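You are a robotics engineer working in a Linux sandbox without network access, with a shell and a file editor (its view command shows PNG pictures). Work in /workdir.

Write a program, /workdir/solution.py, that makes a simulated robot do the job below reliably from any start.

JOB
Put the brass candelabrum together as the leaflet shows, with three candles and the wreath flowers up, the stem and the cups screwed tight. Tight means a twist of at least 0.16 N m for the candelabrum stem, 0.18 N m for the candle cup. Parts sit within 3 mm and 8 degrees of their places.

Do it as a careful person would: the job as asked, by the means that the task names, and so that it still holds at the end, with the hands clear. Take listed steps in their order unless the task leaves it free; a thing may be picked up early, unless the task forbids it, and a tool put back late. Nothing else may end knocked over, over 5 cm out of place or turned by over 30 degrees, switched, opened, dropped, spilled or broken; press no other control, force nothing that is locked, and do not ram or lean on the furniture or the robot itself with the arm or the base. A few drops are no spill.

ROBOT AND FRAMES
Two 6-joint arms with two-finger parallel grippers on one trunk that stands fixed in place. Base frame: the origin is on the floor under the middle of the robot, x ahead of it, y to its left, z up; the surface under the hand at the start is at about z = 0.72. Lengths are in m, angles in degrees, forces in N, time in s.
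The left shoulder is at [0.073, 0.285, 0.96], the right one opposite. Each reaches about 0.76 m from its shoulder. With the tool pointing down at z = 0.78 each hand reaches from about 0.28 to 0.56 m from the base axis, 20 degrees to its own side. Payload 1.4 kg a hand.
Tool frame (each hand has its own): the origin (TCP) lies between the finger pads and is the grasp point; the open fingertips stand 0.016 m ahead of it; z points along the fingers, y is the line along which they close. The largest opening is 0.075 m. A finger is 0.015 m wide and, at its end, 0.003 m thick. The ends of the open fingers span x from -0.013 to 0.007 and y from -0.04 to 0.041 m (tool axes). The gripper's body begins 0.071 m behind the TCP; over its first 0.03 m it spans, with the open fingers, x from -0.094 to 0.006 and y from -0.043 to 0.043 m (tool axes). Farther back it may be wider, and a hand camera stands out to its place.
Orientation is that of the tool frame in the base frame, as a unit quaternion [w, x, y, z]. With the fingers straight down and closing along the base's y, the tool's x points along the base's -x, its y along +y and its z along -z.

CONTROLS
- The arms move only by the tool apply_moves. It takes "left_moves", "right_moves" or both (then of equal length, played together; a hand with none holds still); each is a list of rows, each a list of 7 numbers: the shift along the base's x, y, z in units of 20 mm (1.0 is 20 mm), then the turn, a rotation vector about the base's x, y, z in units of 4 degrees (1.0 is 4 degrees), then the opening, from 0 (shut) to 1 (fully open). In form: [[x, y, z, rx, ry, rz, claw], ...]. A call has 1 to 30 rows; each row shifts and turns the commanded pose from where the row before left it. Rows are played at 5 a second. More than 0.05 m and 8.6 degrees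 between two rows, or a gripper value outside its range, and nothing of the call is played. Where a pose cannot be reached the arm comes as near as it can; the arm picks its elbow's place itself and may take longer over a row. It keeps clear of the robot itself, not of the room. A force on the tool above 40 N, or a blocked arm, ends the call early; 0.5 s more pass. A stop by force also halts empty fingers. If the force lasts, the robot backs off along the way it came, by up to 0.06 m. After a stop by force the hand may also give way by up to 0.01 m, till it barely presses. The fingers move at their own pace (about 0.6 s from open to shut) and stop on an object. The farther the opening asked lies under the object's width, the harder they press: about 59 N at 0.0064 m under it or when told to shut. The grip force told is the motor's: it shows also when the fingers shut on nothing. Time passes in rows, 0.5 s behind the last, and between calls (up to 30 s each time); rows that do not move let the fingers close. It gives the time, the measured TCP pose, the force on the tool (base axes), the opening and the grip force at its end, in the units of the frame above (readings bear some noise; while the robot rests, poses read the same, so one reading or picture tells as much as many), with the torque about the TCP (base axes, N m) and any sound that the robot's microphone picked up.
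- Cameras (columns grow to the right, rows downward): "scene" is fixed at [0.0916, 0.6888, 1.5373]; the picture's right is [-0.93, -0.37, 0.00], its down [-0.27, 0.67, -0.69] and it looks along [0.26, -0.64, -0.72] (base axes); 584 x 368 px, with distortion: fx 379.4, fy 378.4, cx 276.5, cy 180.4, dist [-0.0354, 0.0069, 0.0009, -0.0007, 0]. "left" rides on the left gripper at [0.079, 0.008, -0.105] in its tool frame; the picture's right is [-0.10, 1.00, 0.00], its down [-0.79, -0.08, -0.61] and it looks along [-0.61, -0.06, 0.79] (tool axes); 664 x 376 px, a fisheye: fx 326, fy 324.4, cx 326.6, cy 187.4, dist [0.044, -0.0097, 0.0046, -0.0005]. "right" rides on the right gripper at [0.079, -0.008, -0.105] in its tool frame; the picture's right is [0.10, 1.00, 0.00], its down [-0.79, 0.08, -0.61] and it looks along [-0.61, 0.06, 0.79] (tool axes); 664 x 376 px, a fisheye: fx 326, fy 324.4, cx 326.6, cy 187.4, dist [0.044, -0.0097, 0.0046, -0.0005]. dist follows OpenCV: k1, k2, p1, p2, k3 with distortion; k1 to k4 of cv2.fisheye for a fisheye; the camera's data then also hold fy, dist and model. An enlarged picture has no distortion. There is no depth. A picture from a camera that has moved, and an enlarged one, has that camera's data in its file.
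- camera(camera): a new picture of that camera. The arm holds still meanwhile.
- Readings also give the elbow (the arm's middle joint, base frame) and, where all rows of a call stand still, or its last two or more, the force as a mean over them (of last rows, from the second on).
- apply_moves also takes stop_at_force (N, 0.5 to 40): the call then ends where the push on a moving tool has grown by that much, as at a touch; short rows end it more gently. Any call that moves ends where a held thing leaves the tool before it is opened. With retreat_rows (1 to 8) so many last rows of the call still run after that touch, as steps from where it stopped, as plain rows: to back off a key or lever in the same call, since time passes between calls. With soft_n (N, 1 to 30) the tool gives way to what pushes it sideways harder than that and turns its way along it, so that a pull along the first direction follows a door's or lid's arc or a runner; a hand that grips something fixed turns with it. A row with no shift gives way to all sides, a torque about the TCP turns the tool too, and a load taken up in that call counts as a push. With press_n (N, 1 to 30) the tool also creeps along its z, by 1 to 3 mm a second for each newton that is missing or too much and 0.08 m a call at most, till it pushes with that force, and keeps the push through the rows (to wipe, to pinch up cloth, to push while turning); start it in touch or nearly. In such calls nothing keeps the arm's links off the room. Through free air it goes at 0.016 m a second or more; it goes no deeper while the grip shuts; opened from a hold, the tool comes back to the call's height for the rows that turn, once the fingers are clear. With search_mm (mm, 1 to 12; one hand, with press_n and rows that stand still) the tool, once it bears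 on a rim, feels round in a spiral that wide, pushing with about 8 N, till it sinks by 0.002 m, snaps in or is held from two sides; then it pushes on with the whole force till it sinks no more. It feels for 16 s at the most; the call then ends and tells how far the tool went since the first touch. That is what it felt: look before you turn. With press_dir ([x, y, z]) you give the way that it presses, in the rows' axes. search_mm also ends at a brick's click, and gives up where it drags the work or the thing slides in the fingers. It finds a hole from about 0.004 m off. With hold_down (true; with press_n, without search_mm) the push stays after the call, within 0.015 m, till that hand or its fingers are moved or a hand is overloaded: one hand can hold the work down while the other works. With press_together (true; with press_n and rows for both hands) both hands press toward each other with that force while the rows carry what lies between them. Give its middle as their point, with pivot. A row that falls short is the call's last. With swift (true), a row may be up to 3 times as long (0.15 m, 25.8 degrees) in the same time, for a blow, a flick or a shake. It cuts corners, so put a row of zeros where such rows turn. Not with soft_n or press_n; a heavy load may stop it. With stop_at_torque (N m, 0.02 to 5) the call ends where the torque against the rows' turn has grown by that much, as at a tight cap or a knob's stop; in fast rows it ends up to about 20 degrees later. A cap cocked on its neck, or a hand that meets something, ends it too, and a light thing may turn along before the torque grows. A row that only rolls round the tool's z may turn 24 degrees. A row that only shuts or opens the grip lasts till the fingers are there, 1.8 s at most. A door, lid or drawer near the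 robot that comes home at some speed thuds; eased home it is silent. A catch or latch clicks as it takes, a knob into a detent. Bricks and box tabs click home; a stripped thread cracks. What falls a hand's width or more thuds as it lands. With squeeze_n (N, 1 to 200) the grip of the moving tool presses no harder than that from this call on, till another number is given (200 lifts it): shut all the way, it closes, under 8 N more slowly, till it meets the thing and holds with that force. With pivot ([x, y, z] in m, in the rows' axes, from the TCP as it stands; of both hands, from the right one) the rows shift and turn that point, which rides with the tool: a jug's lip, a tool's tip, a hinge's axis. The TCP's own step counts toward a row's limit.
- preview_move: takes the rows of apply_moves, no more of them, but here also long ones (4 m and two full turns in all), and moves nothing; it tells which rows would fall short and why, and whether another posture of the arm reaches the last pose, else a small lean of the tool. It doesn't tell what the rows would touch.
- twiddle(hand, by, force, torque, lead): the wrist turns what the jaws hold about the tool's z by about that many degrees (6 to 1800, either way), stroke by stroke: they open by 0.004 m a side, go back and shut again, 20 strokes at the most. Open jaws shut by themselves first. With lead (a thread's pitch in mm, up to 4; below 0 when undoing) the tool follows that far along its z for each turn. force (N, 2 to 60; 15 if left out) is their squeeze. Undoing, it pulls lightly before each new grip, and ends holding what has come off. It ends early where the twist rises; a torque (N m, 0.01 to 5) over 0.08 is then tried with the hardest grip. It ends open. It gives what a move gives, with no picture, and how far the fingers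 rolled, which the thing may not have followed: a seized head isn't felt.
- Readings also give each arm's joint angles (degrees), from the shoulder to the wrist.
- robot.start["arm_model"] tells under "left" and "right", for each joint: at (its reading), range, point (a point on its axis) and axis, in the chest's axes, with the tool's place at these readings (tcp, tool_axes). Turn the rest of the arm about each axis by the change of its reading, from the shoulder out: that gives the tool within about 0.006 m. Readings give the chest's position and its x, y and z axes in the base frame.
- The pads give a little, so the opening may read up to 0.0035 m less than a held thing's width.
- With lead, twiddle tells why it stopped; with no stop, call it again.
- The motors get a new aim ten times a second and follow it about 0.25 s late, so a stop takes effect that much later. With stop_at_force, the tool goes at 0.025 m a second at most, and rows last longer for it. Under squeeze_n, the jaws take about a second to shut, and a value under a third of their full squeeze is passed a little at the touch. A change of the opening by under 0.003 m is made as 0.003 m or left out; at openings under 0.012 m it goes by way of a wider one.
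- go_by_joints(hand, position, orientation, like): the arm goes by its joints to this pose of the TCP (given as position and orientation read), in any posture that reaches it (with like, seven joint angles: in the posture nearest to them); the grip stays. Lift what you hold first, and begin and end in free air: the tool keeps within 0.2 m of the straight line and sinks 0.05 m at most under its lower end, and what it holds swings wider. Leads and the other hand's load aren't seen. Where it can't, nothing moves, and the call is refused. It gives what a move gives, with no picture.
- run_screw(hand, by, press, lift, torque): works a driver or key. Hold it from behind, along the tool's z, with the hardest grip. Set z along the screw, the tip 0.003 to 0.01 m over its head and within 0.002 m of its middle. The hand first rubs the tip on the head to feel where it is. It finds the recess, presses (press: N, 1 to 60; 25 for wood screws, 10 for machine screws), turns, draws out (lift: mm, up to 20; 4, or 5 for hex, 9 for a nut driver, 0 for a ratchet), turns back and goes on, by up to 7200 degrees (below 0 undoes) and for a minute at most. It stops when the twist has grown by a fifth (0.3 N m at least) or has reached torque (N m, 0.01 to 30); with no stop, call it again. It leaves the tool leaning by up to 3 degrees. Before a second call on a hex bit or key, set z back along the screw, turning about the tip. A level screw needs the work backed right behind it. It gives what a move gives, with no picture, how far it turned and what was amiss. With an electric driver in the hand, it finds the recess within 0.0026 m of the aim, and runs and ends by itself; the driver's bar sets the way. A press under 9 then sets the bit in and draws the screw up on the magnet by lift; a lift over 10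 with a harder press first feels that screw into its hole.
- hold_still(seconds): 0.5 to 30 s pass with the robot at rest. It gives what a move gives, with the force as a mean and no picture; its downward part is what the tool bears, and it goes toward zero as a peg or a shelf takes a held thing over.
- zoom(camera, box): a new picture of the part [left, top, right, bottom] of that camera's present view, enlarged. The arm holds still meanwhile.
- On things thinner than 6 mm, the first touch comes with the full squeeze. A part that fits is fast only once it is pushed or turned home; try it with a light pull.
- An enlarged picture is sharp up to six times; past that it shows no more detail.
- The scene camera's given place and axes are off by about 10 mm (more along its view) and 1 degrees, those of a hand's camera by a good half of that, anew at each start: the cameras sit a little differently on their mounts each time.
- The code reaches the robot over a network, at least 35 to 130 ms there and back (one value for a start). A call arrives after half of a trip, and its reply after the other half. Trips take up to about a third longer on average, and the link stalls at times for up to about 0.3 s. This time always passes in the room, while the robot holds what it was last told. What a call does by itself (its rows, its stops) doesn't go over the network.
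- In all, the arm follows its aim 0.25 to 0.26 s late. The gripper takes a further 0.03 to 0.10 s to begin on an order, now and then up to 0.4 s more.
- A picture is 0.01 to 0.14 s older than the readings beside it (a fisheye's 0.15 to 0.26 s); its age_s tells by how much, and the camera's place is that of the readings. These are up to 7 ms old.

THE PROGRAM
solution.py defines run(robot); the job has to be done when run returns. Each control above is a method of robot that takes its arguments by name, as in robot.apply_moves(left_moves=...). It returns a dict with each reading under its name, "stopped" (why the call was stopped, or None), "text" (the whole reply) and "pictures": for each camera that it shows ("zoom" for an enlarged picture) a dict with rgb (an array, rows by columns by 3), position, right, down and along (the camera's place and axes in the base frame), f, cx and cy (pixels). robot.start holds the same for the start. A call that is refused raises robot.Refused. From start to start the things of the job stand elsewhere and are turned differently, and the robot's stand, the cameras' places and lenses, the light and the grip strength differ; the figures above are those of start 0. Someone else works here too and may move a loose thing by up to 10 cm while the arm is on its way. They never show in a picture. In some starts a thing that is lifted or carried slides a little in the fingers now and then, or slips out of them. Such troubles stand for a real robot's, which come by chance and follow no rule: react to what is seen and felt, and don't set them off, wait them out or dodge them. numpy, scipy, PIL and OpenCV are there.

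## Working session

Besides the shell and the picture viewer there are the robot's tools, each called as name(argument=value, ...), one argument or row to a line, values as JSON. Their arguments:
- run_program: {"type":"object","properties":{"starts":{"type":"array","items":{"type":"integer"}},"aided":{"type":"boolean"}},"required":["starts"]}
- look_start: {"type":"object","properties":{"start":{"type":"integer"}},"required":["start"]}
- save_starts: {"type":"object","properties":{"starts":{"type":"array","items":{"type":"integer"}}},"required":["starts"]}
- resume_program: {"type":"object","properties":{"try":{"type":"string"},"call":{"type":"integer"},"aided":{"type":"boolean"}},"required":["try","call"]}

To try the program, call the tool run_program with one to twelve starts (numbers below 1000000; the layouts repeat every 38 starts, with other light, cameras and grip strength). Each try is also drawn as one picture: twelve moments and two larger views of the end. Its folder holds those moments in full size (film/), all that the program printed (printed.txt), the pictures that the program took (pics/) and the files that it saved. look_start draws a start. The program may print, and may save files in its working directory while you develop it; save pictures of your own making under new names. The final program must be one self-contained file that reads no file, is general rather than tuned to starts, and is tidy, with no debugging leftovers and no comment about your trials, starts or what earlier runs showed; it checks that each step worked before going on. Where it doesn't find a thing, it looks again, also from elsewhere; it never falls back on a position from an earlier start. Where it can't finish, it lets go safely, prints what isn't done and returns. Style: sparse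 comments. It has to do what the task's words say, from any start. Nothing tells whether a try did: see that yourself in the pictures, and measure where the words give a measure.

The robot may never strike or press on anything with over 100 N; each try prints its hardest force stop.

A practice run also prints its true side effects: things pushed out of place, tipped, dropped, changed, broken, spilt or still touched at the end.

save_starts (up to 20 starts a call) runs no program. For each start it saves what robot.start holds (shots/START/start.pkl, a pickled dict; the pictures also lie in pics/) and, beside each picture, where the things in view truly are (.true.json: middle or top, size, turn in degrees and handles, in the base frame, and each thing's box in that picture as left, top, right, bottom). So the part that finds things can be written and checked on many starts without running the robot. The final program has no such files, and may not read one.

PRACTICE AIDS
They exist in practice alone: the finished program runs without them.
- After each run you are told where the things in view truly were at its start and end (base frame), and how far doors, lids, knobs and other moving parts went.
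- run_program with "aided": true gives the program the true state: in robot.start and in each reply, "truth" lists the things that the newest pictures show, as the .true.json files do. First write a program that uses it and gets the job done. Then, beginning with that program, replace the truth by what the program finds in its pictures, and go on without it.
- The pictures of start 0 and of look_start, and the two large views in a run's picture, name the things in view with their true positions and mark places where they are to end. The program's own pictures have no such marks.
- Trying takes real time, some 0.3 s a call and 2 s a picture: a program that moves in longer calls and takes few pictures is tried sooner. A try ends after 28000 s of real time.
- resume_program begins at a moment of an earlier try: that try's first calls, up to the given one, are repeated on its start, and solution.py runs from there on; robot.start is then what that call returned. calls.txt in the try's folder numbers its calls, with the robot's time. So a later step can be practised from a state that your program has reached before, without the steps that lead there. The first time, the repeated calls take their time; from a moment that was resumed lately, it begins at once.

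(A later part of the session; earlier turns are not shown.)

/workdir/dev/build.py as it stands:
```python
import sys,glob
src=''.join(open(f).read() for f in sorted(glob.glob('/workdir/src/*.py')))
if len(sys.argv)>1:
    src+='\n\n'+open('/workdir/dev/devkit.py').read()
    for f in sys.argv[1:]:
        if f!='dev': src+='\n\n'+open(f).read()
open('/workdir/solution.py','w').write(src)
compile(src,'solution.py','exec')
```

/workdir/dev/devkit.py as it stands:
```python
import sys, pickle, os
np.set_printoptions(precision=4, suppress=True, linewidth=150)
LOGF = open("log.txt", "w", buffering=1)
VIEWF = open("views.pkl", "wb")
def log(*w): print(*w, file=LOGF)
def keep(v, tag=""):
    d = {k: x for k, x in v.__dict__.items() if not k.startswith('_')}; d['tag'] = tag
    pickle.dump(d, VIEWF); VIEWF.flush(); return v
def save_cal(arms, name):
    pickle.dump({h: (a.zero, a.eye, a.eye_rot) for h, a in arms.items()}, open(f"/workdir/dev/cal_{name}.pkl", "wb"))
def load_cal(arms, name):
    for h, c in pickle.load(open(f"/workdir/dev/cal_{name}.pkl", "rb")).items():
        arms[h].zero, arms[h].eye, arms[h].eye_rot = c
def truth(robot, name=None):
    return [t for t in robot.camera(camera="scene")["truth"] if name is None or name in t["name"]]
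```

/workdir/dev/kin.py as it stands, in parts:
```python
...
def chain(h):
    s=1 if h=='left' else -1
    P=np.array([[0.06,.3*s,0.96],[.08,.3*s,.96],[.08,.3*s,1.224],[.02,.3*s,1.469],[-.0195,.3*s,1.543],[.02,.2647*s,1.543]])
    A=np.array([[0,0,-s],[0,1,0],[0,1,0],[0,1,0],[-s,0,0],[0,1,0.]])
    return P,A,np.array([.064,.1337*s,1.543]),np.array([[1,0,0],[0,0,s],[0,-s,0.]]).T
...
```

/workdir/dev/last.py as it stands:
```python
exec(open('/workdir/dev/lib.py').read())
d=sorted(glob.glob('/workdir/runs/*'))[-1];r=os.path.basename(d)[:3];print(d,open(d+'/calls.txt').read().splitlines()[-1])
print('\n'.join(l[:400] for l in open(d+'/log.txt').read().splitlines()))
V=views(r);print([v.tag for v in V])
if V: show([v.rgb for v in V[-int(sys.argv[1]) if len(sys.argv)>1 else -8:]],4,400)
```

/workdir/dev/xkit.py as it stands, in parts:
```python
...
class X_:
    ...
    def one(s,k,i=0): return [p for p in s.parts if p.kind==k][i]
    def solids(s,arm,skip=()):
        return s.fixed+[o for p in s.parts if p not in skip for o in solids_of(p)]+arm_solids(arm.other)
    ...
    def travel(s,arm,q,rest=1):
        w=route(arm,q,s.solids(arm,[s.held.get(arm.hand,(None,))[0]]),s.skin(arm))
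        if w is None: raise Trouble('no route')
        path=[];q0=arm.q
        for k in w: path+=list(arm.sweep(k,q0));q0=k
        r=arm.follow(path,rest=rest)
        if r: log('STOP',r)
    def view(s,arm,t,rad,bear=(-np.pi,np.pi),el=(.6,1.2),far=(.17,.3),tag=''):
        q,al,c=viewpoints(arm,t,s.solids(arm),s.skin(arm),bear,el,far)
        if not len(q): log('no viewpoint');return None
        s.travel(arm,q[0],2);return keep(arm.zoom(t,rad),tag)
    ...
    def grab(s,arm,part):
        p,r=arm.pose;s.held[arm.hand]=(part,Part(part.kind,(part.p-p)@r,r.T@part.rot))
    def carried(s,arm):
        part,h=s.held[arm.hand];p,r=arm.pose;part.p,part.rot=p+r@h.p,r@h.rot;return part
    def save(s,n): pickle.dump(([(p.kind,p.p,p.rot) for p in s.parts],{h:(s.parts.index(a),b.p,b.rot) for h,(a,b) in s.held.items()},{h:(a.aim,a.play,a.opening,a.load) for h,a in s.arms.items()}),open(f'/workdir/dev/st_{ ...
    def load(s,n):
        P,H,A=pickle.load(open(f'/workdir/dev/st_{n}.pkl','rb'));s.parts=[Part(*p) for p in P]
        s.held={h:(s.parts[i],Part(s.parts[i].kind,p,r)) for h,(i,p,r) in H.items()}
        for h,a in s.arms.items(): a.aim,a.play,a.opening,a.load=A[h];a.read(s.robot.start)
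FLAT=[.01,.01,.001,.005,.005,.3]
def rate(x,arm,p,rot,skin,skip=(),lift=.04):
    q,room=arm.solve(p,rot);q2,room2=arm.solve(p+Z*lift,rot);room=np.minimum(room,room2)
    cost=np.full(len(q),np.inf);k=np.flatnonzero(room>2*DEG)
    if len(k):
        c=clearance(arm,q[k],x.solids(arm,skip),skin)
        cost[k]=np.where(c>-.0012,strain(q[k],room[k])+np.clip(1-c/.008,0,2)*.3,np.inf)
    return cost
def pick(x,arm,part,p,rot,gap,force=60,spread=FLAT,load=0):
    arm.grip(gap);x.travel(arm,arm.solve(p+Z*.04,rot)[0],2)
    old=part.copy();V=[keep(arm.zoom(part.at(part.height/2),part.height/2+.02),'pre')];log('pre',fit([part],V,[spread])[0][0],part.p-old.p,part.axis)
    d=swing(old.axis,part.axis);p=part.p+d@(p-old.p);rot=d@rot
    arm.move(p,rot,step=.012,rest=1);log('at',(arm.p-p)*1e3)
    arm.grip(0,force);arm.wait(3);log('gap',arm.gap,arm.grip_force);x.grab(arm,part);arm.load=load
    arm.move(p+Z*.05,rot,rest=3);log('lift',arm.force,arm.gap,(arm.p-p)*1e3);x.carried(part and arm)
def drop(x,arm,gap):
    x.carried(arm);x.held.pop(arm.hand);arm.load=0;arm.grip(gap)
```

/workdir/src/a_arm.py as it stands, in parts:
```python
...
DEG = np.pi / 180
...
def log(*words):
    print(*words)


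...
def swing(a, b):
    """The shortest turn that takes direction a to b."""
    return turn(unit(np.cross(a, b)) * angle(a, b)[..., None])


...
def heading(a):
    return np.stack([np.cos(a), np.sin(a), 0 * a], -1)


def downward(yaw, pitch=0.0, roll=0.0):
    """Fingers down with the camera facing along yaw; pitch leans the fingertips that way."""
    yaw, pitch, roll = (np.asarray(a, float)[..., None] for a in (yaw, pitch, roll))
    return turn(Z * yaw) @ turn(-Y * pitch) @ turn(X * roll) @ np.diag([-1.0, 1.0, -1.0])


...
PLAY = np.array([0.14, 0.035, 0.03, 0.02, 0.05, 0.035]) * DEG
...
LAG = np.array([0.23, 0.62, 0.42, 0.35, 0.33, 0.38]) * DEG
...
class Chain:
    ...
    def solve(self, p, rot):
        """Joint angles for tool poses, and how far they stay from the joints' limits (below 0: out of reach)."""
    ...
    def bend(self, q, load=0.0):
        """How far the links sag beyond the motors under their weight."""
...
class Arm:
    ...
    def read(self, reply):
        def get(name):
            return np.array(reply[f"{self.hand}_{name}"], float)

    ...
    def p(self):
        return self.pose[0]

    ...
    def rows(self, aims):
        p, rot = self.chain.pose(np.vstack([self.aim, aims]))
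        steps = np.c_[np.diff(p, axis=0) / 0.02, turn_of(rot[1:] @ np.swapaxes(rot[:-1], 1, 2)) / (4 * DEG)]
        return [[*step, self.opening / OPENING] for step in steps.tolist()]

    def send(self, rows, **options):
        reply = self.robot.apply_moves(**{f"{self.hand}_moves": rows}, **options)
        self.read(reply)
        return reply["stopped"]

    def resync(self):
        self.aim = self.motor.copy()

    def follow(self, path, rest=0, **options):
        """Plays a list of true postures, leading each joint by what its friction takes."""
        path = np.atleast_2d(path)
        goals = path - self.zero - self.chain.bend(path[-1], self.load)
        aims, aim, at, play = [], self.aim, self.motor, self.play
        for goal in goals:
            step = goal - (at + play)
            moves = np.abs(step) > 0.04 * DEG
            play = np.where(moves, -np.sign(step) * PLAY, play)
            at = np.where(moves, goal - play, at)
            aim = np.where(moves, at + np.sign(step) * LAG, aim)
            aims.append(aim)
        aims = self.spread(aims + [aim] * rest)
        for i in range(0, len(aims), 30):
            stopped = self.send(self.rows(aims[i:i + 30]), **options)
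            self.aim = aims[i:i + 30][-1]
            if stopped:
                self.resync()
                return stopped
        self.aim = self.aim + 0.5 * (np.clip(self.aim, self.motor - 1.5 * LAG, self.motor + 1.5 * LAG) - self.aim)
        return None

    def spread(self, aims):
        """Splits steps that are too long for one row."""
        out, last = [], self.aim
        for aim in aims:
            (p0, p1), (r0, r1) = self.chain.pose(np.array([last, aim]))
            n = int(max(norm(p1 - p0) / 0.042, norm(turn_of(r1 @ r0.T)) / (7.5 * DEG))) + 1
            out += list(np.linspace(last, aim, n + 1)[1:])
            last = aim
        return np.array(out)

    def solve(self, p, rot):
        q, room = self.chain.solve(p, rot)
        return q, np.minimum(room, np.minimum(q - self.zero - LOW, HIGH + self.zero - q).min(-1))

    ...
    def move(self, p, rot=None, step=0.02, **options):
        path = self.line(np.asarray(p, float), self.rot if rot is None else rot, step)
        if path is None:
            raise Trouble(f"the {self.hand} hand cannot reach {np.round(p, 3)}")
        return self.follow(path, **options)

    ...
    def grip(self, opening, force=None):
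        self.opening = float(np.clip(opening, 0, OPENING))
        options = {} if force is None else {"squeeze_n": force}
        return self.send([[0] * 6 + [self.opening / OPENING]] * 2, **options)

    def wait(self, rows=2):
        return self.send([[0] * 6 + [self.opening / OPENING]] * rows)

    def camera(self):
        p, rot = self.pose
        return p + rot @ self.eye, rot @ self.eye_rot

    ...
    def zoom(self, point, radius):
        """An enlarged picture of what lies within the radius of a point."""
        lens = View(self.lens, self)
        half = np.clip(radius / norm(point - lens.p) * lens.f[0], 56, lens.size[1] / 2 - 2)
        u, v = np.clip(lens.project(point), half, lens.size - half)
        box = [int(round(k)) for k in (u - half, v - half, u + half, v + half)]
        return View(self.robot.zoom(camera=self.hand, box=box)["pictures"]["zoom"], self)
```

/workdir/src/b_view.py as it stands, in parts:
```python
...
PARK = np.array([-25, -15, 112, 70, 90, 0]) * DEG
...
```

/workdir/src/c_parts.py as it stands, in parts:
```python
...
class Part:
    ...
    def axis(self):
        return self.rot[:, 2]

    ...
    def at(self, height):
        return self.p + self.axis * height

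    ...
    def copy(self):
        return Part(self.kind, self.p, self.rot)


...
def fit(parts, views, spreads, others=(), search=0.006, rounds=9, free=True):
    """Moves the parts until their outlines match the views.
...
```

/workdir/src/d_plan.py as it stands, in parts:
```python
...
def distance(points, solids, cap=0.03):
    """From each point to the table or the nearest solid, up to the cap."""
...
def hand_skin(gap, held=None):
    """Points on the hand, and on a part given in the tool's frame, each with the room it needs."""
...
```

```bash
cd /workdir && python3 dev/last.py
```

```text
/workdir/runs/017_start1 44 67.9 s apply_moves
0.8181818181818182 [0.3202 0.2328 0.7335] [-0.8647  0.5023 -0.0006]
[0.499]
pre 0.9143730886850153 [ 0.0005 -0.0003 -0.0008] [-0.8683  0.4961 -0.002 ]
at [-2.2652  0.2869  2.0264]
gap 0.0282 59.7
lift [-0.4 -0.3 -5.1] 0.0282 [-2.4602  0.7973 48.7729]
[0.5216]
0.8035190615835777 [0.3033 0.1215 0.7328] [ 0.0822  0.9966 -0.0104]
20 inf inf -180.0
25 inf inf -180.0
30 inf inf -180.0
35 inf 0.731221664436827 59.99999999999999
40 inf 0.34194633929905516 40.0
45 inf 0.3075313819255064 40.0
50 inf 0.2965707775275893 40.0
55 inf 0.27748722585196023 29.999999999999996
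pre 0.7684887459807074 [ 0.0005 -0.0007 -0.    ] [ 0.0835  0.9964 -0.0109]
at [ 1.3096 -0.5506  0.9456]
gap 0.0282 59.6
lift [-0.1  0.  -5. ] 0.0282 [-0.6983  2.9271 47.9999]
['stem', 'pre', 'laid', 'pre']
```

```bash
cd /workdir && cat >> dev/xkit.py <<'E'
def upright(x,A,B,part,h,target,gap,load,tilts=range(-65,70,5),force=60):
    """A restages part, B picks it tilted; returns aim()"""
    V=[x.view(A,part.at(part.height/2),part.height/2+.02,tag='find')];log(fit([part],V,[FLAT])[0][0],part.p,part.axis)
    Y_=np.arange(-180,180,10)*DEG;good=[]
    for tau in tilts:
        if abs(tau)<30: continue
        c=rate(x,B,np.tile(target+Z*h,(36,1)),downward(Y_,tau*DEG),hand_skin(gap),[part])
        if np.isfinite(c.min()): good.append((tau,c.min(),Y_[c.argmin()]))
    log([(g[0],round(g[1],2)) for g in good]);good=np.array(good)
    def pickrot(axyaw,tau): return downward(np.where(tau<0,axyaw+np.pi,axyaw),np.where(tau<0,90+tau,tau-90)*DEG)
    ay=np.arctan2(part.axis[1],part.axis[0]);p=part.at(h)+Z*.002
    c=rate(x,B,np.tile(p,(len(good),1)),pickrot(ay,good[:,0]),hand_skin(gap))+good[:,1]
    if not np.isfinite(c.min()):
        opts=[(o,t) for o in(0,np.pi) for t in(0,15,30,-15)]
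        c=rate(x,A,np.tile(p,(len(opts),1)),np.array([downward(ay+o,t*DEG) for o,t in opts]),hand_skin(gap));o,t=opts[c.argmin()];assert np.isfinite(c.min())
        rng=np.random.default_rng(0);n=1500;P=np.c_[rng.uniform(.24,.48,n),rng.uniform(-.35,.35,n),np.full(n,p[2])];yy=rng.uniform(-np.pi,np.pi,n);g=rng.integers(len(good),size=n)
        free=distance(np.linspace(P-heading(yy)*h,P+heading(yy)*(part.height-h),5)+Z*.03,x.solids(A,[part]),.05).min(0)>.04
        P,yy,g=P[free],yy[free],g[free]
        c=rate(x,B,P,pickrot(yy,good[g,0]),hand_skin(gap),[part])+good[g,1]+rate(x,A,P,downward(yy+o,t*DEG),hand_skin(gap),[part]);i=c.argmin();log('restage',c[i],P[i],yy[i]/DEG,good[g[i]]);assert np.isfinite(c[i])
        pick(x,A,part,p,downward(ay+o,t*DEG),gap,force,load=load)
        rot=downward(yy[i]+o,t*DEG);x.travel(A,A.solve(P[i]+Z*.04,rot)[0]);A.move(P[i],rot,step=.012,rest=1);drop(x,A,gap);A.move(P[i]+Z*.05,rot)
        log(fit([part],[keep(A.zoom(part.at(part.height/2),part.height/2+.02),'laid')],[FLAT])[0][0],part.p,part.axis)
        if A is not B: x.travel(A,PARK)
        ay=np.arctan2(part.axis[1],part.axis[0]);p=part.at(h)+Z*.002
        c=rate(x,B,np.tile(p,(len(good),1)),pickrot(ay,good[:,0]),hand_skin(gap))+good[:,1]
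    assert np.isfinite(c.min());tau,_,py=good[c.argmin()];log('tau',tau,py/DEG)
    pick(x,B,part,p,pickrot(ay,np.array(tau)),gap,force,load=load)
    x.travel(B,B.solve(*aim(x,B,target+Z*.04,downward(py,tau*DEG)))[0],1)
def aim(x,arm,p,r=None,axis=Z):
    held=x.held[arm.hand][1];r=arm.rot if r is None else r;r=swing(r@held.axis,axis)@r
    return p-r@held.p,r
def measure(x,A,part,base,t,rad=.05,move=True,others=()):
    x.carried(A);B=A.other;side=np.arctan2(A.rot[1,1],A.rot[0,1]);V=[keep(A.zoom(t,rad),'own')]
    if move:
        for b in(side,side+np.pi):
            v=x.view(B,t,rad,(b-.7,b+.7),(.15,.6),tag='side')
            if v: V.append(v);break
    else: V.append(keep(B.zoom(t,rad),'side'))
    o=part.copy();b=base.copy()
    r=fit([part,base],V,[[.003]*3+[.05]*3,[.003,.003,.001,.004,.004,.02]],others=others)
    log('meas',[round(k[0],2) for k in r],'part',(part.p-o.p)*1e3,part.axis,'base',(base.p-b.p)*1e3);x.grab(A,part)
E
cat > dev/e5.py <<'E'
def run(robot):
    x=X_(robot);L,R=x.L,x.R;x.load('foot');stem,foot=x.one('stem'),x.one('foot')
    upright(x,L,L,stem,.036,foot.at(.036),.05,.2)
    L.move(*aim(x,L,foot.at(.042)),rest=2)
    measure(x,L,stem,foot,foot.at(.05));x.save('over')
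E
python3 dev/build.py dev/xkit.py dev/e5.py
```

```text
(no output)
```

resume_program(
  try="013_start1",
  call=20,
)

```text
start 1: the program crashed; ended at 55 s after 16 calls; force stops 0; side effects: none; picture: runs/018_start1/film.png
truly, at the start (base frame, m): candelabrum foot middle [0.232, 0.021, 0.738], turned 5.0 degrees; box wreath middle [0.407, 0.115, 0.73], turned -168.0 degrees; cross arm middle [0.447, 0.319, 0.771], turned -17.0 degrees; drip pan middle [0.406, -0.298, 0.726], turned -157.0 degrees; table candle middle [0.498, -0.189, 0.783], turned -82.0 degrees; drip pan middle [0.236, -0.103, 0.726], turned 114.0 degrees; table candle middle [0.508, -0.263, 0.783], turned -82.0 degrees; drip pan middle [0.241, -0.301, 0.726], turned -116.0 degrees; table candle middle [0.519, -0.337, 0.783], turned -82.0 degrees; candelabrum stem middle [0.278, 0.26, 0.734], turned 150.0 degrees; candle cup middle [0.226, -0.218, 0.734], turned -113.0 degrees; candle cup middle [0.232, -0.409, 0.734], turned 61.0 degrees; candle cup middle [0.456, -0.412, 0.734], turned -166.0 degrees; drip pan board middle [0.31, -0.295, 0.731], turned -90.0 degrees; candle block middle [0.508, -0.263, 0.733], turned -82.0 degrees; rattle leaflet middle [0.671, -0.26, 0.853], turned 90.0 degrees
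truly, at the end (base frame, m): candelabrum foot middle [0.327, -0.018, 0.738], turned 4.0 degrees; box wreath middle [0.407, 0.115, 0.73], turned -168.0 degrees; cross arm middle [0.447, 0.319, 0.771], turned -17.0 degrees; drip pan middle [0.406, -0.298, 0.726], turned -157.0 degrees; table candle middle [0.498, -0.189, 0.783], turned -82.0 degrees; drip pan middle [0.236, -0.103, 0.726], turned 114.0 degrees; table candle middle [0.508, -0.263, 0.783], turned -82.0 degrees; drip pan middle [0.241, -0.301, 0.726], turned -116.0 degrees; table candle middle [0.519, -0.337, 0.783], turned -82.0 degrees; candelabrum stem middle [0.33, 0.174, 0.735], turned -37.0 degrees; candle cup middle [0.226, -0.218, 0.734], turned -113.0 degrees; candle cup middle [0.232, -0.409, 0.734], turned 61.0 degrees; candle cup middle [0.456, -0.412, 0.734], turned -166.0 degrees; branch stand middle [0.447, 0.319, 0.759], turned -107.0 degrees; drip pan board middle [0.31, -0.295, 0.731], turned -90.0 degrees; grooved post middle [0.32, 0.52, 0.784], turned 0.0 degrees
Traceback (most recent call last):
  File "solution.py", line 1002, in run
    upright(x,L,L,stem,.036,foot.at(.036),.05,.2)
    ~~~~~~~^^^^^^^^^^^^^^^^^^^^^^^^^^^^^^^^^^^^^^
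  File "solution.py", line 982, in upright
    assert np.isfinite(c.min());tau,_,py=good[c.argmin()];log('tau',tau,py/DEG)
           ~~~~~~~~~~~^^^^^^^^^
AssertionError
```

```bash
cd /workdir && python3 dev/last.py 4
```

```text
/workdir/runs/018_start1 36 55.3 s zoom
0.8714285714285714 [0.3202 0.2328 0.7336] [-0.864   0.5035 -0.0009]
[(-55, np.float64(0.73)), (-50, np.float64(0.34)), (-45, np.float64(0.31)), (-40, np.float64(0.3)), (-35, np.float64(0.28)), (-30, np.float64(0.27)), (30, np.float64(0.18)), (35, np.float64(0.21)), (40, np.float64(0.24)), (45, np.float64(0.27)), (50, np.float64(0.3)), (55, np.float64(0.33)), (60, np.float64(0.36)), (65, np.float64(0.39))]
restage 1.609949770458584 [0.3186 0.1617 0.7356] 52.99059457923348 [65.      0.3869 -1.2217]
pre 0.7953795379537953 [ 0.0006 -0.0008 -0.0017] [-0.8677  0.4971 -0.0009]
at [ 1.8852 -0.2495  2.6554]
gap 0.0282 59.7
lift [ 0.6 -0.3 -5.4] 0.0282 [ 2.2433 -1.0826 46.2244]
0.8543046357615894 [0.2949 0.1309 0.7304] [ 0.6007  0.7995 -0.0036]
['find', 'pre', 'laid']
```

```bash
cd /workdir && python3 - <<'E'
s=open('dev/xkit.py').read()
s=s.replace("p=part.at(h)+Z*.002","p=np.r_[part.at(h)[:2],.7368]")
s=s.replace("log(fit([part],[keep(A.zoom(part.at(part.height/2),part.height/2+.02),'laid')],[FLAT])","part.p[2]=.7338;log(fit([part],[keep(A.zoom(part.at(part.height/2),part.height/2+.02),'laid')],[FLAT])")
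s=s.replace("FLAT=[.01,.01,.001,.005,.005,.3]","FLAT=[.01,.01,.0003,.003,.003,.3]")
s=s.replace("tilts=range(-65,70,5)","tilts=range(-55,65,5)")
open('dev/xkit.py','w').write(s)
E
python3 dev/build.py dev/xkit.py dev/e5.py
```

```text
(no output)
```

resume_program(
  try="013_start1",
  call=20,
)

```text
start 1: the program ran to its end; ended at 75 s after 28 calls; force stops 0; side effects: candle stem is still touched; picture: runs/019_start1/film.png
truly, at the start (base frame, m): candelabrum foot middle [0.232, 0.021, 0.738], turned 5.0 degrees; box wreath middle [0.407, 0.115, 0.73], turned -168.0 degrees; cross arm middle [0.447, 0.319, 0.771], turned -17.0 degrees; drip pan middle [0.406, -0.298, 0.726], turned -157.0 degrees; table candle middle [0.498, -0.189, 0.783], turned -82.0 degrees; drip pan middle [0.236, -0.103, 0.726], turned 114.0 degrees; table candle middle [0.508, -0.263, 0.783], turned -82.0 degrees; drip pan middle [0.241, -0.301, 0.726], turned -116.0 degrees; table candle middle [0.519, -0.337, 0.783], turned -82.0 degrees; candelabrum stem middle [0.278, 0.26, 0.734], turned 150.0 degrees; candle cup middle [0.226, -0.218, 0.734], turned -113.0 degrees; candle cup middle [0.232, -0.409, 0.734], turned 61.0 degrees; candle cup middle [0.456, -0.412, 0.734], turned -166.0 degrees; drip pan board middle [0.31, -0.295, 0.731], turned -90.0 degrees; candle block middle [0.508, -0.263, 0.733], turned -82.0 degrees; rattle leaflet middle [0.671, -0.26, 0.853], turned 90.0 degrees
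truly, at the end (base frame, m): candelabrum foot middle [0.327, -0.018, 0.738], turned 4.0 degrees; box wreath middle [0.407, 0.115, 0.73], turned -168.0 degrees; cross arm middle [0.447, 0.319, 0.771], turned -17.0 degrees; drip pan middle [0.406, -0.298, 0.726], turned -157.0 degrees; table candle middle [0.498, -0.189, 0.783], turned -82.0 degrees; drip pan middle [0.236, -0.103, 0.726], turned 114.0 degrees; table candle middle [0.508, -0.263, 0.783], turned -82.0 degrees; drip pan middle [0.241, -0.301, 0.726], turned -116.0 degrees; candelabrum stem middle [0.327, -0.019, 0.812], turned 59.0 degrees; candle cup middle [0.226, -0.218, 0.734], turned -113.0 degrees; candle cup middle [0.232, -0.409, 0.734], turned 61.0 degrees; drip pan board middle [0.31, -0.295, 0.731], turned -90.0 degrees; candle block middle [0.508, -0.263, 0.733], turned -82.0 degrees; branch stand middle [0.447, 0.319, 0.759], turned -107.0 degrees; rattle leaflet middle [0.671, -0.26, 0.853], turned 90.0 degrees; candelabrum leaflet middle [0.695, 0.197, 0.853], turned -97.0 degrees
```

```bash
cd /workdir && python3 dev/last.py 4
```

```text
/workdir/runs/019_start1 48 75.1 s zoom
0.8953068592057761 [0.3202 0.2327 0.7339] [-0.8642  0.5032 -0.0002]
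[(-55, np.float64(0.73)), (-50, np.float64(0.34)), (-45, np.float64(0.31)), (-40, np.float64(0.3)), (-35, np.float64(0.28)), (-30, np.float64(0.27)), (30, np.float64(0.18)), (35, np.float64(0.21)), (40, np.float64(0.24)), (45, np.float64(0.27)), (50, np.float64(0.3)), (55, np.float64(0.33)), (60, np.float64(0.36))]
restage 1.3698886384358613 [0.389  0.2205 0.7368] 168.0919859761385 [-45.       0.3073   0.6981]
pre 0.7920792079207921 [-0.      0.     -0.0003] [-0.8678  0.4969  0.0002]
at [-0.8328  0.6787  2.1421]
gap 0.0282 59.7
lift [ 0.4 -0.4 -5.6] 0.0282 [ 1.9892 -0.7379 47.0043]
0.7920792079207921 [0.4244 0.2183 0.7333] [-0.98    0.1987  0.0042]
tau -50.0 40.0
pre 0.816 [-0.0001  0.0005 -0.0006] [-0.9803  0.1976  0.0055]
at [-0.8216 -0.0647  1.1565]
gap 0.0279 59.5
lift [-0.6  0.  -6. ] 0.0279 [-7.7171  2.3348 44.5838]
meas [np.float64(0.68), np.float64(1.0)] part [-1.0571 -2.      1.6151] [ 0.0012 -0.0238  0.9997] base [ 0.951   0.9415 -2.1526]
['find', 'pre', 'laid', 'pre', 'own', 'side']
```

View /workdir/pics/s.png

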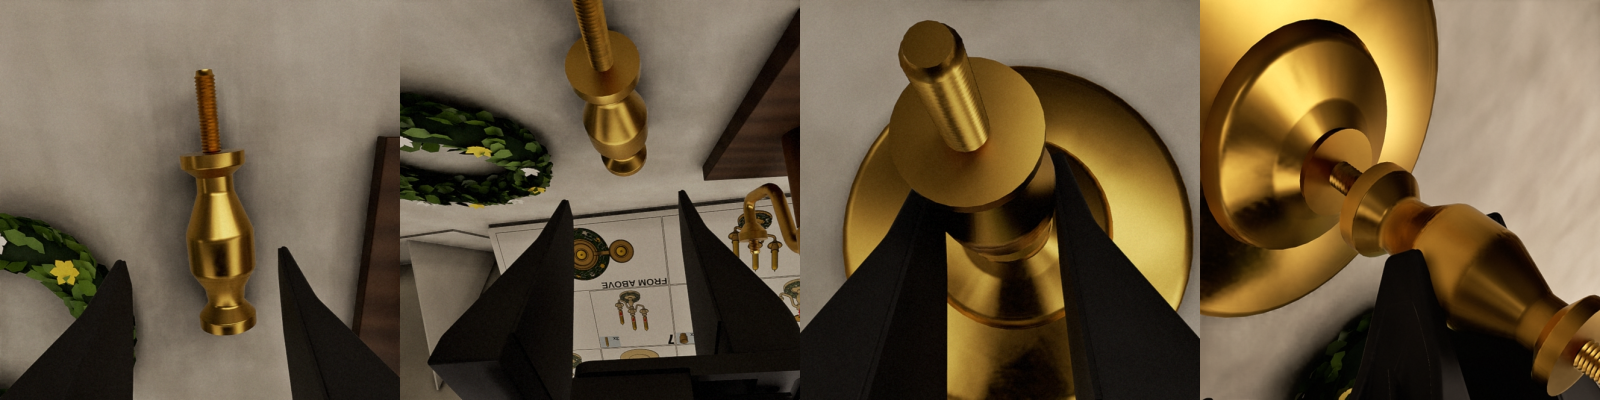

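```bash
cd /workdir && cat >> dev/xkit.py <<'E'
def tell(x,names,arm=None):
    r=x.robot.camera(camera=arm.hand if arm else 'scene')
    for t in r.get('truth',[]):
        if any(n in t['name'] for n in names): log('   TRUE',t['name'],t['centre'],'yaw',t['yaw'],'tilt',t['tilt'],t['foot_top_z'],{k:v for k,v in t.items() if k not in('name','centre','size','yaw','tilt','foot_top_z','box')})
def say(r): log('   REPLY',{k:v for k,v in r.items() if k not in('text','pictures','truth') and not k.startswith(('left','right','chest'))})
def where(x,A,base,h):
    p=x.carried(A);log('   rel',(p.p-base)*1e3,'tilt',np.round(p.axis[:2]/DEG,1),'F',A.force,A.reply.get(A.hand+'_mean force'),'gap',A.gap)
def topgrip(x,A,p,gap):
    Y_=np.arange(-180,180,10)*DEG;c=rate(x,A,np.tile(p,(36,1)),downward(Y_),hand_skin(gap));c=c+np.roll(c,4)+np.roll(c,-4);log('top',c.min(),Y_[c.argmin()]/DEG);rot=downward(Y_[c.argmin()])
    A.grip(gap);x.travel(A,A.solve(p+Z*.05,rot)[0]);A.move(p,rot,step=.012,rest=1);log('at',(A.p-p)*1e3)
def twid(x,A,**k):
    r=x.robot.twiddle(hand=A.hand,**k);z=A.p;q=A.q;A.read(r);A.resync();A.opening=A.gap;say(r);log('   moved',(A.p-z)*1e3,np.round((A.q-q)/DEG),A.gap,A.torque)
E
cat > dev/e6.py <<'E'
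def run(robot):
    x=X_(robot);L,R=x.L,x.R;x.load('over');stem,foot=x.one('stem'),x.one('foot');top=foot.at(.036)
    where(x,L,top,0)
    for h in(.003,0,-.003,-.006,-.010):
        L.move(*aim(x,L,top+Z*h),rest=3);log(h);where(x,L,top,0)
    tell(x,['stem','foot'],R);keep(R.zoom(top,.04),'pressed')
    L.resync();L.send([[0]*6+[0]]*3,press_n=8,press_dir=[0,0,-1]);say(L.reply);where(x,L,top,0);L.resync()
    tell(x,['stem','foot'],R)
    drop(x,L,.05);L.wait(3);tell(x,['stem','foot'],R);keep(R.zoom(top+Z*.02,.06),'free')
    L.move(L.p-L.rot[:,2]*.05);tell(x,['stem','foot'],R);x.travel(R,PARK);x.save('stands')
    topgrip(x,L,stem.at(.075),.045)
    twid(x,L,by=360,lead=1.25,force=15);tell(x,['stem','foot'],L)
    twid(x,L,by=1800,lead=1.25,force=15,torque=.22);tell(x,['stem','foot'],L)
    twid(x,L,by=1800,lead=1.25,force=15,torque=.22);tell(x,['stem','foot'],L)
    twid(x,L,by=1800,lead=1.25,force=15,torque=.22);tell(x,['stem','foot'],L)
    L.grip(.05);L.move(L.p+Z*.06);x.save('screwed')
E
python3 dev/build.py dev/xkit.py dev/e6.py
```

```text
(no output)
```

resume_program(
  try="019_start1",
  call=48,
  aided=true,
)

```text
start 1: the program ran to its end; ended at 222 s after 31 calls; force stops 0; side effects: none; picture: runs/020_start1/film.png
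truly, at the start (base frame, m): candelabrum foot middle [0.232, 0.021, 0.738], turned 5.0 degrees; box wreath middle [0.407, 0.115, 0.73], turned -168.0 degrees; cross arm middle [0.447, 0.319, 0.771], turned -17.0 degrees; drip pan middle [0.406, -0.298, 0.726], turned -157.0 degrees; table candle middle [0.498, -0.189, 0.783], turned -82.0 degrees; drip pan middle [0.236, -0.103, 0.726], turned 114.0 degrees; table candle middle [0.508, -0.263, 0.783], turned -82.0 degrees; drip pan middle [0.241, -0.301, 0.726], turned -116.0 degrees; table candle middle [0.519, -0.337, 0.783], turned -82.0 degrees; candelabrum stem middle [0.278, 0.26, 0.734], turned 150.0 degrees; candle cup middle [0.226, -0.218, 0.734], turned -113.0 degrees; candle cup middle [0.232, -0.409, 0.734], turned 61.0 degrees; candle cup middle [0.456, -0.412, 0.734], turned -166.0 degrees; drip pan board middle [0.31, -0.295, 0.731], turned -90.0 degrees; candle block middle [0.508, -0.263, 0.733], turned -82.0 degrees; rattle leaflet middle [0.671, -0.26, 0.853], turned 90.0 degrees
truly, at the end (base frame, m): candelabrum foot middle [0.326, -0.018, 0.738], turned 4.0 degrees; box wreath middle [0.407, 0.115, 0.73], turned -168.0 degrees; cross arm middle [0.447, 0.319, 0.771], turned -17.0 degrees; drip pan middle [0.406, -0.298, 0.726], turned -157.0 degrees; table candle middle [0.498, -0.189, 0.783], turned -82.0 degrees; drip pan middle [0.236, -0.103, 0.726], turned 114.0 degrees; table candle middle [0.508, -0.263, 0.783], turned -82.0 degrees; drip pan middle [0.241, -0.301, 0.726], turned -116.0 degrees; table candle middle [0.519, -0.337, 0.783], turned -82.0 degrees; candelabrum stem middle [0.326, -0.018, 0.799], turned -43.0 degrees; candle cup middle [0.226, -0.218, 0.734], turned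 -113.0 degrees; candle cup middle [0.232, -0.409, 0.734], turned 61.0 degrees; candle cup middle [0.456, -0.412, 0.734], turned -166.0 degrees; drip pan board middle [0.31, -0.295, 0.731], turned -90.0 degrees; candle block middle [0.508, -0.263, 0.733], turned -82.0 degrees; fork middle [0.145, -0.651, 0.766], turned 0.0 degrees
```

```bash
cd /workdir && python3 dev/last.py 4
```

```text
/workdir/runs/020_start1 79 221.6 s apply_moves
   rel [ 1.3837 -0.2094  4.1571] tilt [ 0.1 -1.4] F [-3.1  2.4 -0.7] None gap 0.0279
0.003
   rel [ 3.3929 -1.4541  2.6585] tilt [-0.7 -0.8] F [-0.5 -0.1 -2.1] [0.99, -0.78, -3.24] gap 0.0279
0
   rel [ 0.1843 -0.4077 -0.6264] tilt [-0.1 -0.5] F [ 0.7 -1.  -0.5] [0.92, -0.77, -0.3] gap 0.0279
-0.003
   rel [-0.2634 -0.1475 -5.1429] tilt [-0.1 -0.5] F [-0.1 -1.5 -1. ] [0.2, -0.01, -1.14] gap 0.0279
-0.006
   rel [-0.0236 -0.1847 -8.1179] tilt [0.2 0.1] F [-4.9  0.  -1.2] [-5.94, 0.41, -0.9] gap 0.0279
-0.01
   rel [ 0.0701 -0.3785 -8.2722] tilt [0.2 0.1] F [ 3.9 -1.1  1.5] [4.11, -1.51, 0.58] gap 0.0279
   TRUE candelabrum foot [0.327, -0.018, 0.738] yaw 4.0 tilt 0 [0.72, 0.756] {}
   TRUE candelabrum stem [0.327, -0.018, 0.8] yaw 59.0 tilt 0 [0.748, 0.852] {}
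   REPLY {'stopped': None, 'time': 83.7}
   rel [ 0.0665 -0.1869 -8.6158] tilt [0.3 0.1] F [-2.  -0.3  3.7] [-2.05, 1.02, 3.43] gap 0.0279
   TRUE candelabrum foot [0.327, -0.018, 0.738] yaw 4.0 tilt 0 [0.72, 0.756] {}
   TRUE candelabrum stem [0.327, -0.018, 0.8] yaw 59.0 tilt 0 [0.748, 0.852] {}
   TRUE candelabrum foot [0.327, -0.018, 0.738] yaw 4.0 tilt 0 [0.72, 0.756] {}
   TRUE candelabrum stem [0.327, -0.018, 0.8] yaw 59.0 tilt 0 [0.748, 0.852] {}
   TRUE candelabrum foot [0.327, -0.018, 0.738] yaw 4.0 tilt 0 [0.72, 0.756] {}
   TRUE candelabrum stem [0.327, -0.018, 0.8] yaw 59.0 tilt 0 [0.748, 0.852] {}
top 0.5068814171332627 -50.0
at [-1.8462  0.8412 -7.0485]
   REPLY {'stopped': 'the arm has no room for the strokes', 'time': 129.7, 'fingers rolled': 103.0, 'strokes': 5}
   moved [ -1.9642  -1.7105 -16.6884] [   6.  -11.   23.  -11.   -1. -117.] 0.0282 [-0.09  0.02 -0.02]
   TRUE candelabrum foot [0.326, -0.018, 0.738] yaw 4.0 tilt 0 [0.72, 0.756] {}
   TRUE candelabrum stem [0.327, -0.018, 0.799] yaw -41.0 tilt 0 [0.747, 0.852] {}
   REPLY {'stopped': 'the arm has no room for the strokes', 'time': 158.7, 'fingers rolled': 3.0, 'strokes': 3}
   moved [ -2.3991  -0.2666 -11.5469] [ 0.  1.  1. -2.  0. -0.] 0.0282 [-0.16 -0.01 -0.04]
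   TRUE candelabrum foot [0.326, -0.018, 0.738] yaw 4.0 tilt 0 [0.72, 0.756] {}
   TRUE candelabrum stem [0.326, -0.018, 0.799] yaw -41.0 tilt 0 [0.747, 0.851] {}
   REPLY {'stopped': 'the arm has no room for the strokes', 'time': 193.3, 'fingers rolled': 3.0, 'strokes': 3}
   moved [-1.3647 -0.4405 -0.3077] [ 1.  0. -0.  0.  1. -0.] 0.0285 [-0.02 -0.01 -0.04]
   TRUE candelabrum foot [0.326, -0.018, 0.738] yaw 4.0 tilt 0 [0.72, 0.756] {}
   TRUE candelabrum stem [0.326, -0.018, 0.799] yaw -42.0 tilt 0 [0.747, 0.851] {}
   REPLY {'stopped': 'the arm has no room for the strokes', 'time': 219.1, 'fingers rolled': 3.0, 'strokes': 3}
   moved [ 1.4072 -0.5184 -0.0143] [ 0.  0. -0.  0.  1.  0.] 0.0288 [ 0.06 -0.03  0.04]
   TRUE candelabrum foot [0.326, -0.018, 0.738] yaw 4.0 tilt 0 [0.72, 0.756] {}
   TRUE candelabrum stem [0.326, -0.018, 0.799] yaw -43.0 tilt 0 [0.747, 0.851] {}
['pressed', 'free']
```

```bash
cd /workdir; sed -n 50,80p runs/020_start1/calls.txt | tr '\n' ';'; cat > dev/e7.py <<'E'
def run(robot):
    x=X_(robot);L,R=x.L,x.R;x.load('stands');stem,foot=x.one('stem'),x.one('foot')
    def st(t): log(t,'p',L.p,'q',np.round(L.motor/DEG,1),'aim-motor',np.round((L.aim-L.motor)/DEG,2),L.force,L.gap,L.reply.get("left joints allow a turn about the tool's z of"))
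    st('start');p=stem.at(.075);log(p)
    L.grip(.045)
    for yaw in(-50,-20):
        rot=downward(yaw*DEG)
        x.travel(L,L.solve(p+Z*.05,rot)[0]);st('above');L.move(p,rot,step=.012,rest=1);st('at');L.wait(3);st('wait');L.move(p,rot);st('again')
    for by in(60,60,200):
        twid(x,L,by=by,lead=1.25,force=15);log(L.reply['text'][:200].replace('\n',' | '),'...',L.reply['text'][-300:].replace('\n',' | '));st('tw');tell(x,['stem'],L)
        L.wait(3);st('wait')
E
python3 dev/build.py dev/xkit.py dev/e7.py
```

```text
50 75.3 s camera;51 76.7 s apply_moves;52 78.1 s apply_moves;53 79.5 s apply_moves;54 80.9 s apply_moves;55 82.3 s apply_moves;56 82.4 s camera;57 82.5 s zoom;58 83.7 s apply_moves;59 83.8 s camera;60 85.8 s apply_moves;61 87.0 s apply_moves;62 87.1 s camera;63 87.2 s zoom;64 88.4 s apply_moves;65 88.5 s camera;66 92.6 s apply_moves;67 93.8 s apply_moves;68 100.3 s apply_moves;69 101.9 s apply_moves;70 129.7 s twiddle;71 129.8 s camera;72 158.7 s twiddle;73 158.8 s camera;74 193.3 s twiddle;75 193.4 s camera;76 219.1 s twiddle;77 219.2 s camera;78 220.4 s apply_moves;79 221.6 s apply_moves;
```

resume_program(
  try="020_start1",
  call=66,
  aided=true,
)

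```text
start 1: the program ran to its end; ended at 154 s after 20 calls; force stops 0; side effects: candle stem is still touched; picture: runs/021_start1/film.png
truly, at the start (base frame, m): candelabrum foot middle [0.232, 0.021, 0.738], turned 5.0 degrees; box wreath middle [0.407, 0.115, 0.73], turned -168.0 degrees; cross arm middle [0.447, 0.319, 0.771], turned -17.0 degrees; drip pan middle [0.406, -0.298, 0.726], turned -157.0 degrees; table candle middle [0.498, -0.189, 0.783], turned -82.0 degrees; drip pan middle [0.236, -0.103, 0.726], turned 114.0 degrees; table candle middle [0.508, -0.263, 0.783], turned -82.0 degrees; drip pan middle [0.241, -0.301, 0.726], turned -116.0 degrees; table candle middle [0.519, -0.337, 0.783], turned -82.0 degrees; candelabrum stem middle [0.278, 0.26, 0.734], turned 150.0 degrees; candle cup middle [0.226, -0.218, 0.734], turned -113.0 degrees; candle cup middle [0.232, -0.409, 0.734], turned 61.0 degrees; candle cup middle [0.456, -0.412, 0.734], turned -166.0 degrees; drip pan board middle [0.31, -0.295, 0.731], turned -90.0 degrees; candle block middle [0.508, -0.263, 0.733], turned -82.0 degrees; rattle leaflet middle [0.671, -0.26, 0.853], turned 90.0 degrees
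truly, at the end (base frame, m): candelabrum foot middle [0.326, -0.018, 0.738], turned 4.0 degrees; box wreath middle [0.407, 0.115, 0.73], turned -168.0 degrees; cross arm middle [0.447, 0.319, 0.771], turned -17.0 degrees; drip pan middle [0.406, -0.298, 0.726], turned -157.0 degrees; table candle middle [0.498, -0.189, 0.783], turned -82.0 degrees; drip pan middle [0.236, -0.103, 0.726], turned 114.0 degrees; table candle middle [0.508, -0.263, 0.783], turned -82.0 degrees; drip pan middle [0.241, -0.301, 0.726], turned -116.0 degrees; table candle middle [0.519, -0.337, 0.783], turned -82.0 degrees; candelabrum stem middle [0.326, -0.018, 0.799], turned -63.0 degrees; candle cup middle [0.226, -0.218, 0.734], turned -113.0 degrees; candle cup middle [0.232, -0.409, 0.734], turned 61.0 degrees; candle cup middle [0.456, -0.412, 0.734], turned -166.0 degrees; drip pan board middle [0.31, -0.295, 0.731], turned -90.0 degrees; candle block middle [0.508, -0.263, 0.733], turned -82.0 degrees; fork middle [0.145, -0.651, 0.766], turned 0.0 degrees
```

```bash
cd /workdir && python3 dev/last.py 4
```

```text
/workdir/runs/021_start1 86 153.7 s apply_moves
start p [0.3544 0.01   0.8056] q [24.5 67.9 61.9 77.9 46.1 52.4] aim-motor [-0.05  0.12 -1.5   1.24  1.04 -0.61] [-5.1  1.4  1.1] 0.0498 None
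[ 0.3249 -0.018   0.8199]
above p [ 0.3245 -0.0187  0.8638] q [50.4 46.1 65.5 68.7 90.5 -0.1] aim-motor [ 0.21 -0.72  0.99 -0.66 -0.5  -0.99] [0.5 0.4 1.9] 0.0447 [120.0, -120.0]
at p [ 0.3216 -0.0163  0.8118] q [50.5 48.8 72.9 59.  90.5 -0.2] aim-motor [ 0.09 -0.57  0.42 -0.49 -0.5  -0.93] [0.5 0.2 0.5] 0.0447 [120.0, -120.0]
wait p [ 0.3216 -0.0163  0.8118] q [50.5 48.8 72.9 59.  90.5 -0.2] aim-motor [ 0.09 -0.57  0.42 -0.49 -0.5  -0.93] [0.3 0.3 1.2] 0.0447 [120.0, -120.0]
again p [ 0.3228 -0.0162  0.8114] q [50.2 48.7 73.  58.7 90.4 -1. ] aim-motor [-0.3  -1.36  0.34 -0.21 -0.39 -0.57] [-0.8 -0.4 -0.8] 0.0447 [120.0, -120.0]
above p [ 0.3227 -0.0168  0.8623] q [47.3 44.1 69.3 66.9 90.  26.2] aim-motor [-0.21 -1.2  -0.75  0.57 -0.02  0.32] [-0.2 -0.1 -1.4] 0.0447 [150.0, -90.0]
at p [ 0.3254 -0.0174  0.8194] q [47.1 46.5 75.2 57.8 90.1 26.3] aim-motor [ 0.01  0.48  0.51 -0.39  0.56 -0.59] [1.1 0.4 1. ] 0.0447 [150.0, -90.0]
wait p [ 0.3254 -0.0173  0.8193] q [47.1 46.4 75.2 57.8 90.1 26.3] aim-motor [ 0.01  0.51  0.48 -0.38  0.56 -0.59] [-0.1 -0.3  1.5] 0.0447 [150.0, -90.0]
again p [ 0.3258 -0.0177  0.8182] q [47.3 46.4 75.4 57.3 90.  26.1] aim-motor [ 0.44 -0.76  0.26  0.08  0.6  -0.41] [ 5.2 -5.2 -1.1] 0.0447 [150.0, -90.0]
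   REPLY {'stopped': None, 'time': 117.9, 'fingers rolled': 60.0, 'strokes': 1}
   moved [-1.0434 -0.2934 -0.4336] [  6.   0.  -0.   0.  -0. -54.] 0.039 [-0.02  0.05  0.06]
time: 117.9 | left_position: [0.3267, -0.0195, 0.8226] | left_orientation: [0.005, 0.65, 0.76, -0.002] | left_contact_force: [1.8, -2.4, 0.5] | left_mean force: [2.53, -3.23, 0.32] | left_torque: [-0.02, 0.05,  ... -0.06, 0.04] | right_finger_gap: 0.075 | right_grasp_force: 0.2 | right_joint angles: [-25.7, -15.6, 0.0, 111.8, 70.5, 90.2, -0.6] | right_elbow: [0.0139, -0.2781, 1.214] | chest positi
tw p [ 0.3248 -0.018   0.8178] q [ 53.   46.6  75.1  57.7  90.  -28.1] aim-motor [0. 0. 0. 0. 0. 0.] [ 1.8 -2.4  0.5] 0.039 None
   TRUE candelabrum stem [0.326, -0.018, 0.8] yaw -1.0 tilt 0 [0.748, 0.852] {}
wait p [ 0.3248 -0.018   0.8178] q [ 53.   46.6  75.1  57.7  90.  -28.1] aim-motor [0. 0. 0. 0. 0. 0.] [ 3.1 -3.5  0.1] 0.039 [90.0, -150.0]
   REPLY {'stopped': None, 'time': 126.0, 'fingers rolled': 60.0, 'strokes': 1}
   moved [ 1.8655  2.223  -3.4012] [  3.  -8.  14.  -7.   0. -57.] 0.0387 [0.   0.   0.05]
time: 126.0 | left_position: [0.3287, -0.0184, 0.8194] | left_orientation: [0.003, 0.943, 0.331, 0.006] | left_contact_force: [2.0, -3.0, -0.2] | left_mean force: [2.35, -2.59, -0.97] | left_torque: [0.0, 0.0,  ... -0.02, 0.06] | right_finger_gap: 0.075 | right_grasp_force: 0.1 | right_joint angles: [-25.7, -15.6, 0.0, 111.8, 70.5, 90.2, -0.6] | right_elbow: [0.0139, -0.2781, 1.214] | chest positi
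tw p [ 0.3266 -0.0158  0.8144] q [ 56.1  39.   89.5  50.9  90.5 -85.2] aim-motor [0. 0. 0. 0. 0. 0.] [ 2.  -3.  -0.2] 0.0387 None
   TRUE candelabrum stem [0.327, -0.018, 0.799] yaw -61.0 tilt 0 [0.747, 0.851] {}
wait p [ 0.3266 -0.0158  0.8144] q [ 56.1  39.   89.5  50.9  90.5 -85.2] aim-motor [0. 0. 0. 0. 0. 0.] [ 2.8 -2.9 -1. ] 0.0387 [30.0, -210.0]
   REPLY {'stopped': 'the arm has no room for the strokes', 'time': 151.9, 'fingers rolled': 3.0, 'strokes': 3}
   moved [ -4.5074  -3.0592 -15.1123] [  0.  -3.   8.  -5.  -0. -32.] 0.0282 [-0.21  0.06  0.04]
time: 151.9 | left_position: [0.3232, -0.0219, 0.8041] | left_orientation: [-0.002, 0.998, 0.057, 0.003] | left_contact_force: [2.3, -3.3, 0.9] | left_torque: [-0.21, 0.06, 0.04] | left_finger_gap: 0.0282 | left_ ... rasp_force: 0.2 | right_joint angles: [-25.7, -15.6, 0.0, 111.8, 70.6, 90.2, -0.5] | right_elbow: [0.0139, -0.2781, 1.214] | chest position: [0.0001, -0.0001, 0.9601] | chest axes: [[
tw p [ 0.3221 -0.0188  0.7993] q [  56.3   36.4   97.9   45.6   90.4 -117.3] aim-motor [0. 0. 0. 0. 0. 0.] [ 2.3 -3.3  0.9] 0.0282 None
   TRUE candelabrum stem [0.326, -0.018, 0.799] yaw -63.0 tilt 0 [0.747, 0.851] {}
wait p [ 0.3216 -0.0188  0.7991] q [  56.3   36.5   98.    45.7   90.4 -117.4] aim-motor [-0.06 -0.06 -0.05 -0.07 -0.    0.13] [ 1.5 -0.6 -0.4] 0.0288 [0.0, -240.0]
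[]
```

```bash
cd /workdir && python3 - <<'E'
s=open('src/a_arm.py').read()
a=s.index('    def follow(self');b=s.index('    def spread(self')
s=s[:a]+'''    def follow(self, path, rest=0, free=True, **options):
        """Plays a list of true postures, leading each joint by what its friction takes."""
        path = np.atleast_2d(path)
        goals = path - self.zero - self.chain.bend(path[-1], self.load)
        aims, aim, at, play, run = [], self.aim, self.motor, self.play, np.zeros(6)
        for goal in goals:
            step = goal - (at + play)
            moves = np.abs(step) > 0.04 * DEG
            run = np.where(moves, np.where(run * step > 0, run, 0) + step, run)
            play = np.where(moves, -np.sign(step) * PLAY, play)
            at = np.where(moves, goal - play, at)
            aim = np.where(moves, at + np.sign(step) * LAG, aim)
            aims.append(aim)
        aims = self.spread(aims + [aim] * rest)
        for i in range(0, len(aims), 30):
            stopped = self.send(self.rows(aims[i:i + 30]), **options)
            self.aim = aims[i:i + 30][-1]
            if stopped:
                self.resync()
                return stopped
        if free:
            lead = self.aim - self.motor
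            drift = np.where(np.abs(run) > 0.8 * DEG, np.sign(run) * LAG, np.clip(lead, -1.2 * LAG, 1.2 * LAG)) - lead
            self.aim = self.aim + drift * np.clip(np.abs(drift).max() / (0.7 * DEG), 0.3, 1) ** 2
        return None

'''+s[b:]
open('src/a_arm.py','w').write(s)
E
cat > dev/e7.py <<'E'
def run(robot):
    x=X_(robot);L,R=x.L,x.R;x.load('stands');stem,foot=x.one('stem'),x.one('foot')
    def st(t): log(t,'p',L.p,'q',np.round(L.motor/DEG,1),'aim-motor',np.round((L.aim-L.motor)/DEG,2),L.force,L.gap,L.reply.get("left joints allow a turn about the tool's z of"))
    p=stem.at(.075);log(p)
    L.grip(.045)
    rot=downward(50*DEG)
    x.travel(L,L.solve(p+Z*.05,rot)[0]);st('above');L.move(p,rot,step=.012,rest=1);st('at')
    for by in(360,1800):
        twid(x,L,by=by,lead=1.25,force=15,torque=.25);st('tw');tell(x,['stem','foot'],L)
        L.grip(.045);L.move(L.p+Z*.001,rot,step=.03);st('back');L.move(p-Z*.001,rot);st('back')
    twid(x,L,by=360,lead=1.25,force=15,torque=.25);st('tw');tell(x,['stem','foot'],L)
    L.grip(.045);L.move(L.p+Z*.06);x.save('screwed')
E
python3 dev/build.py dev/xkit.py dev/e7.py
```

```text
(no output)
```

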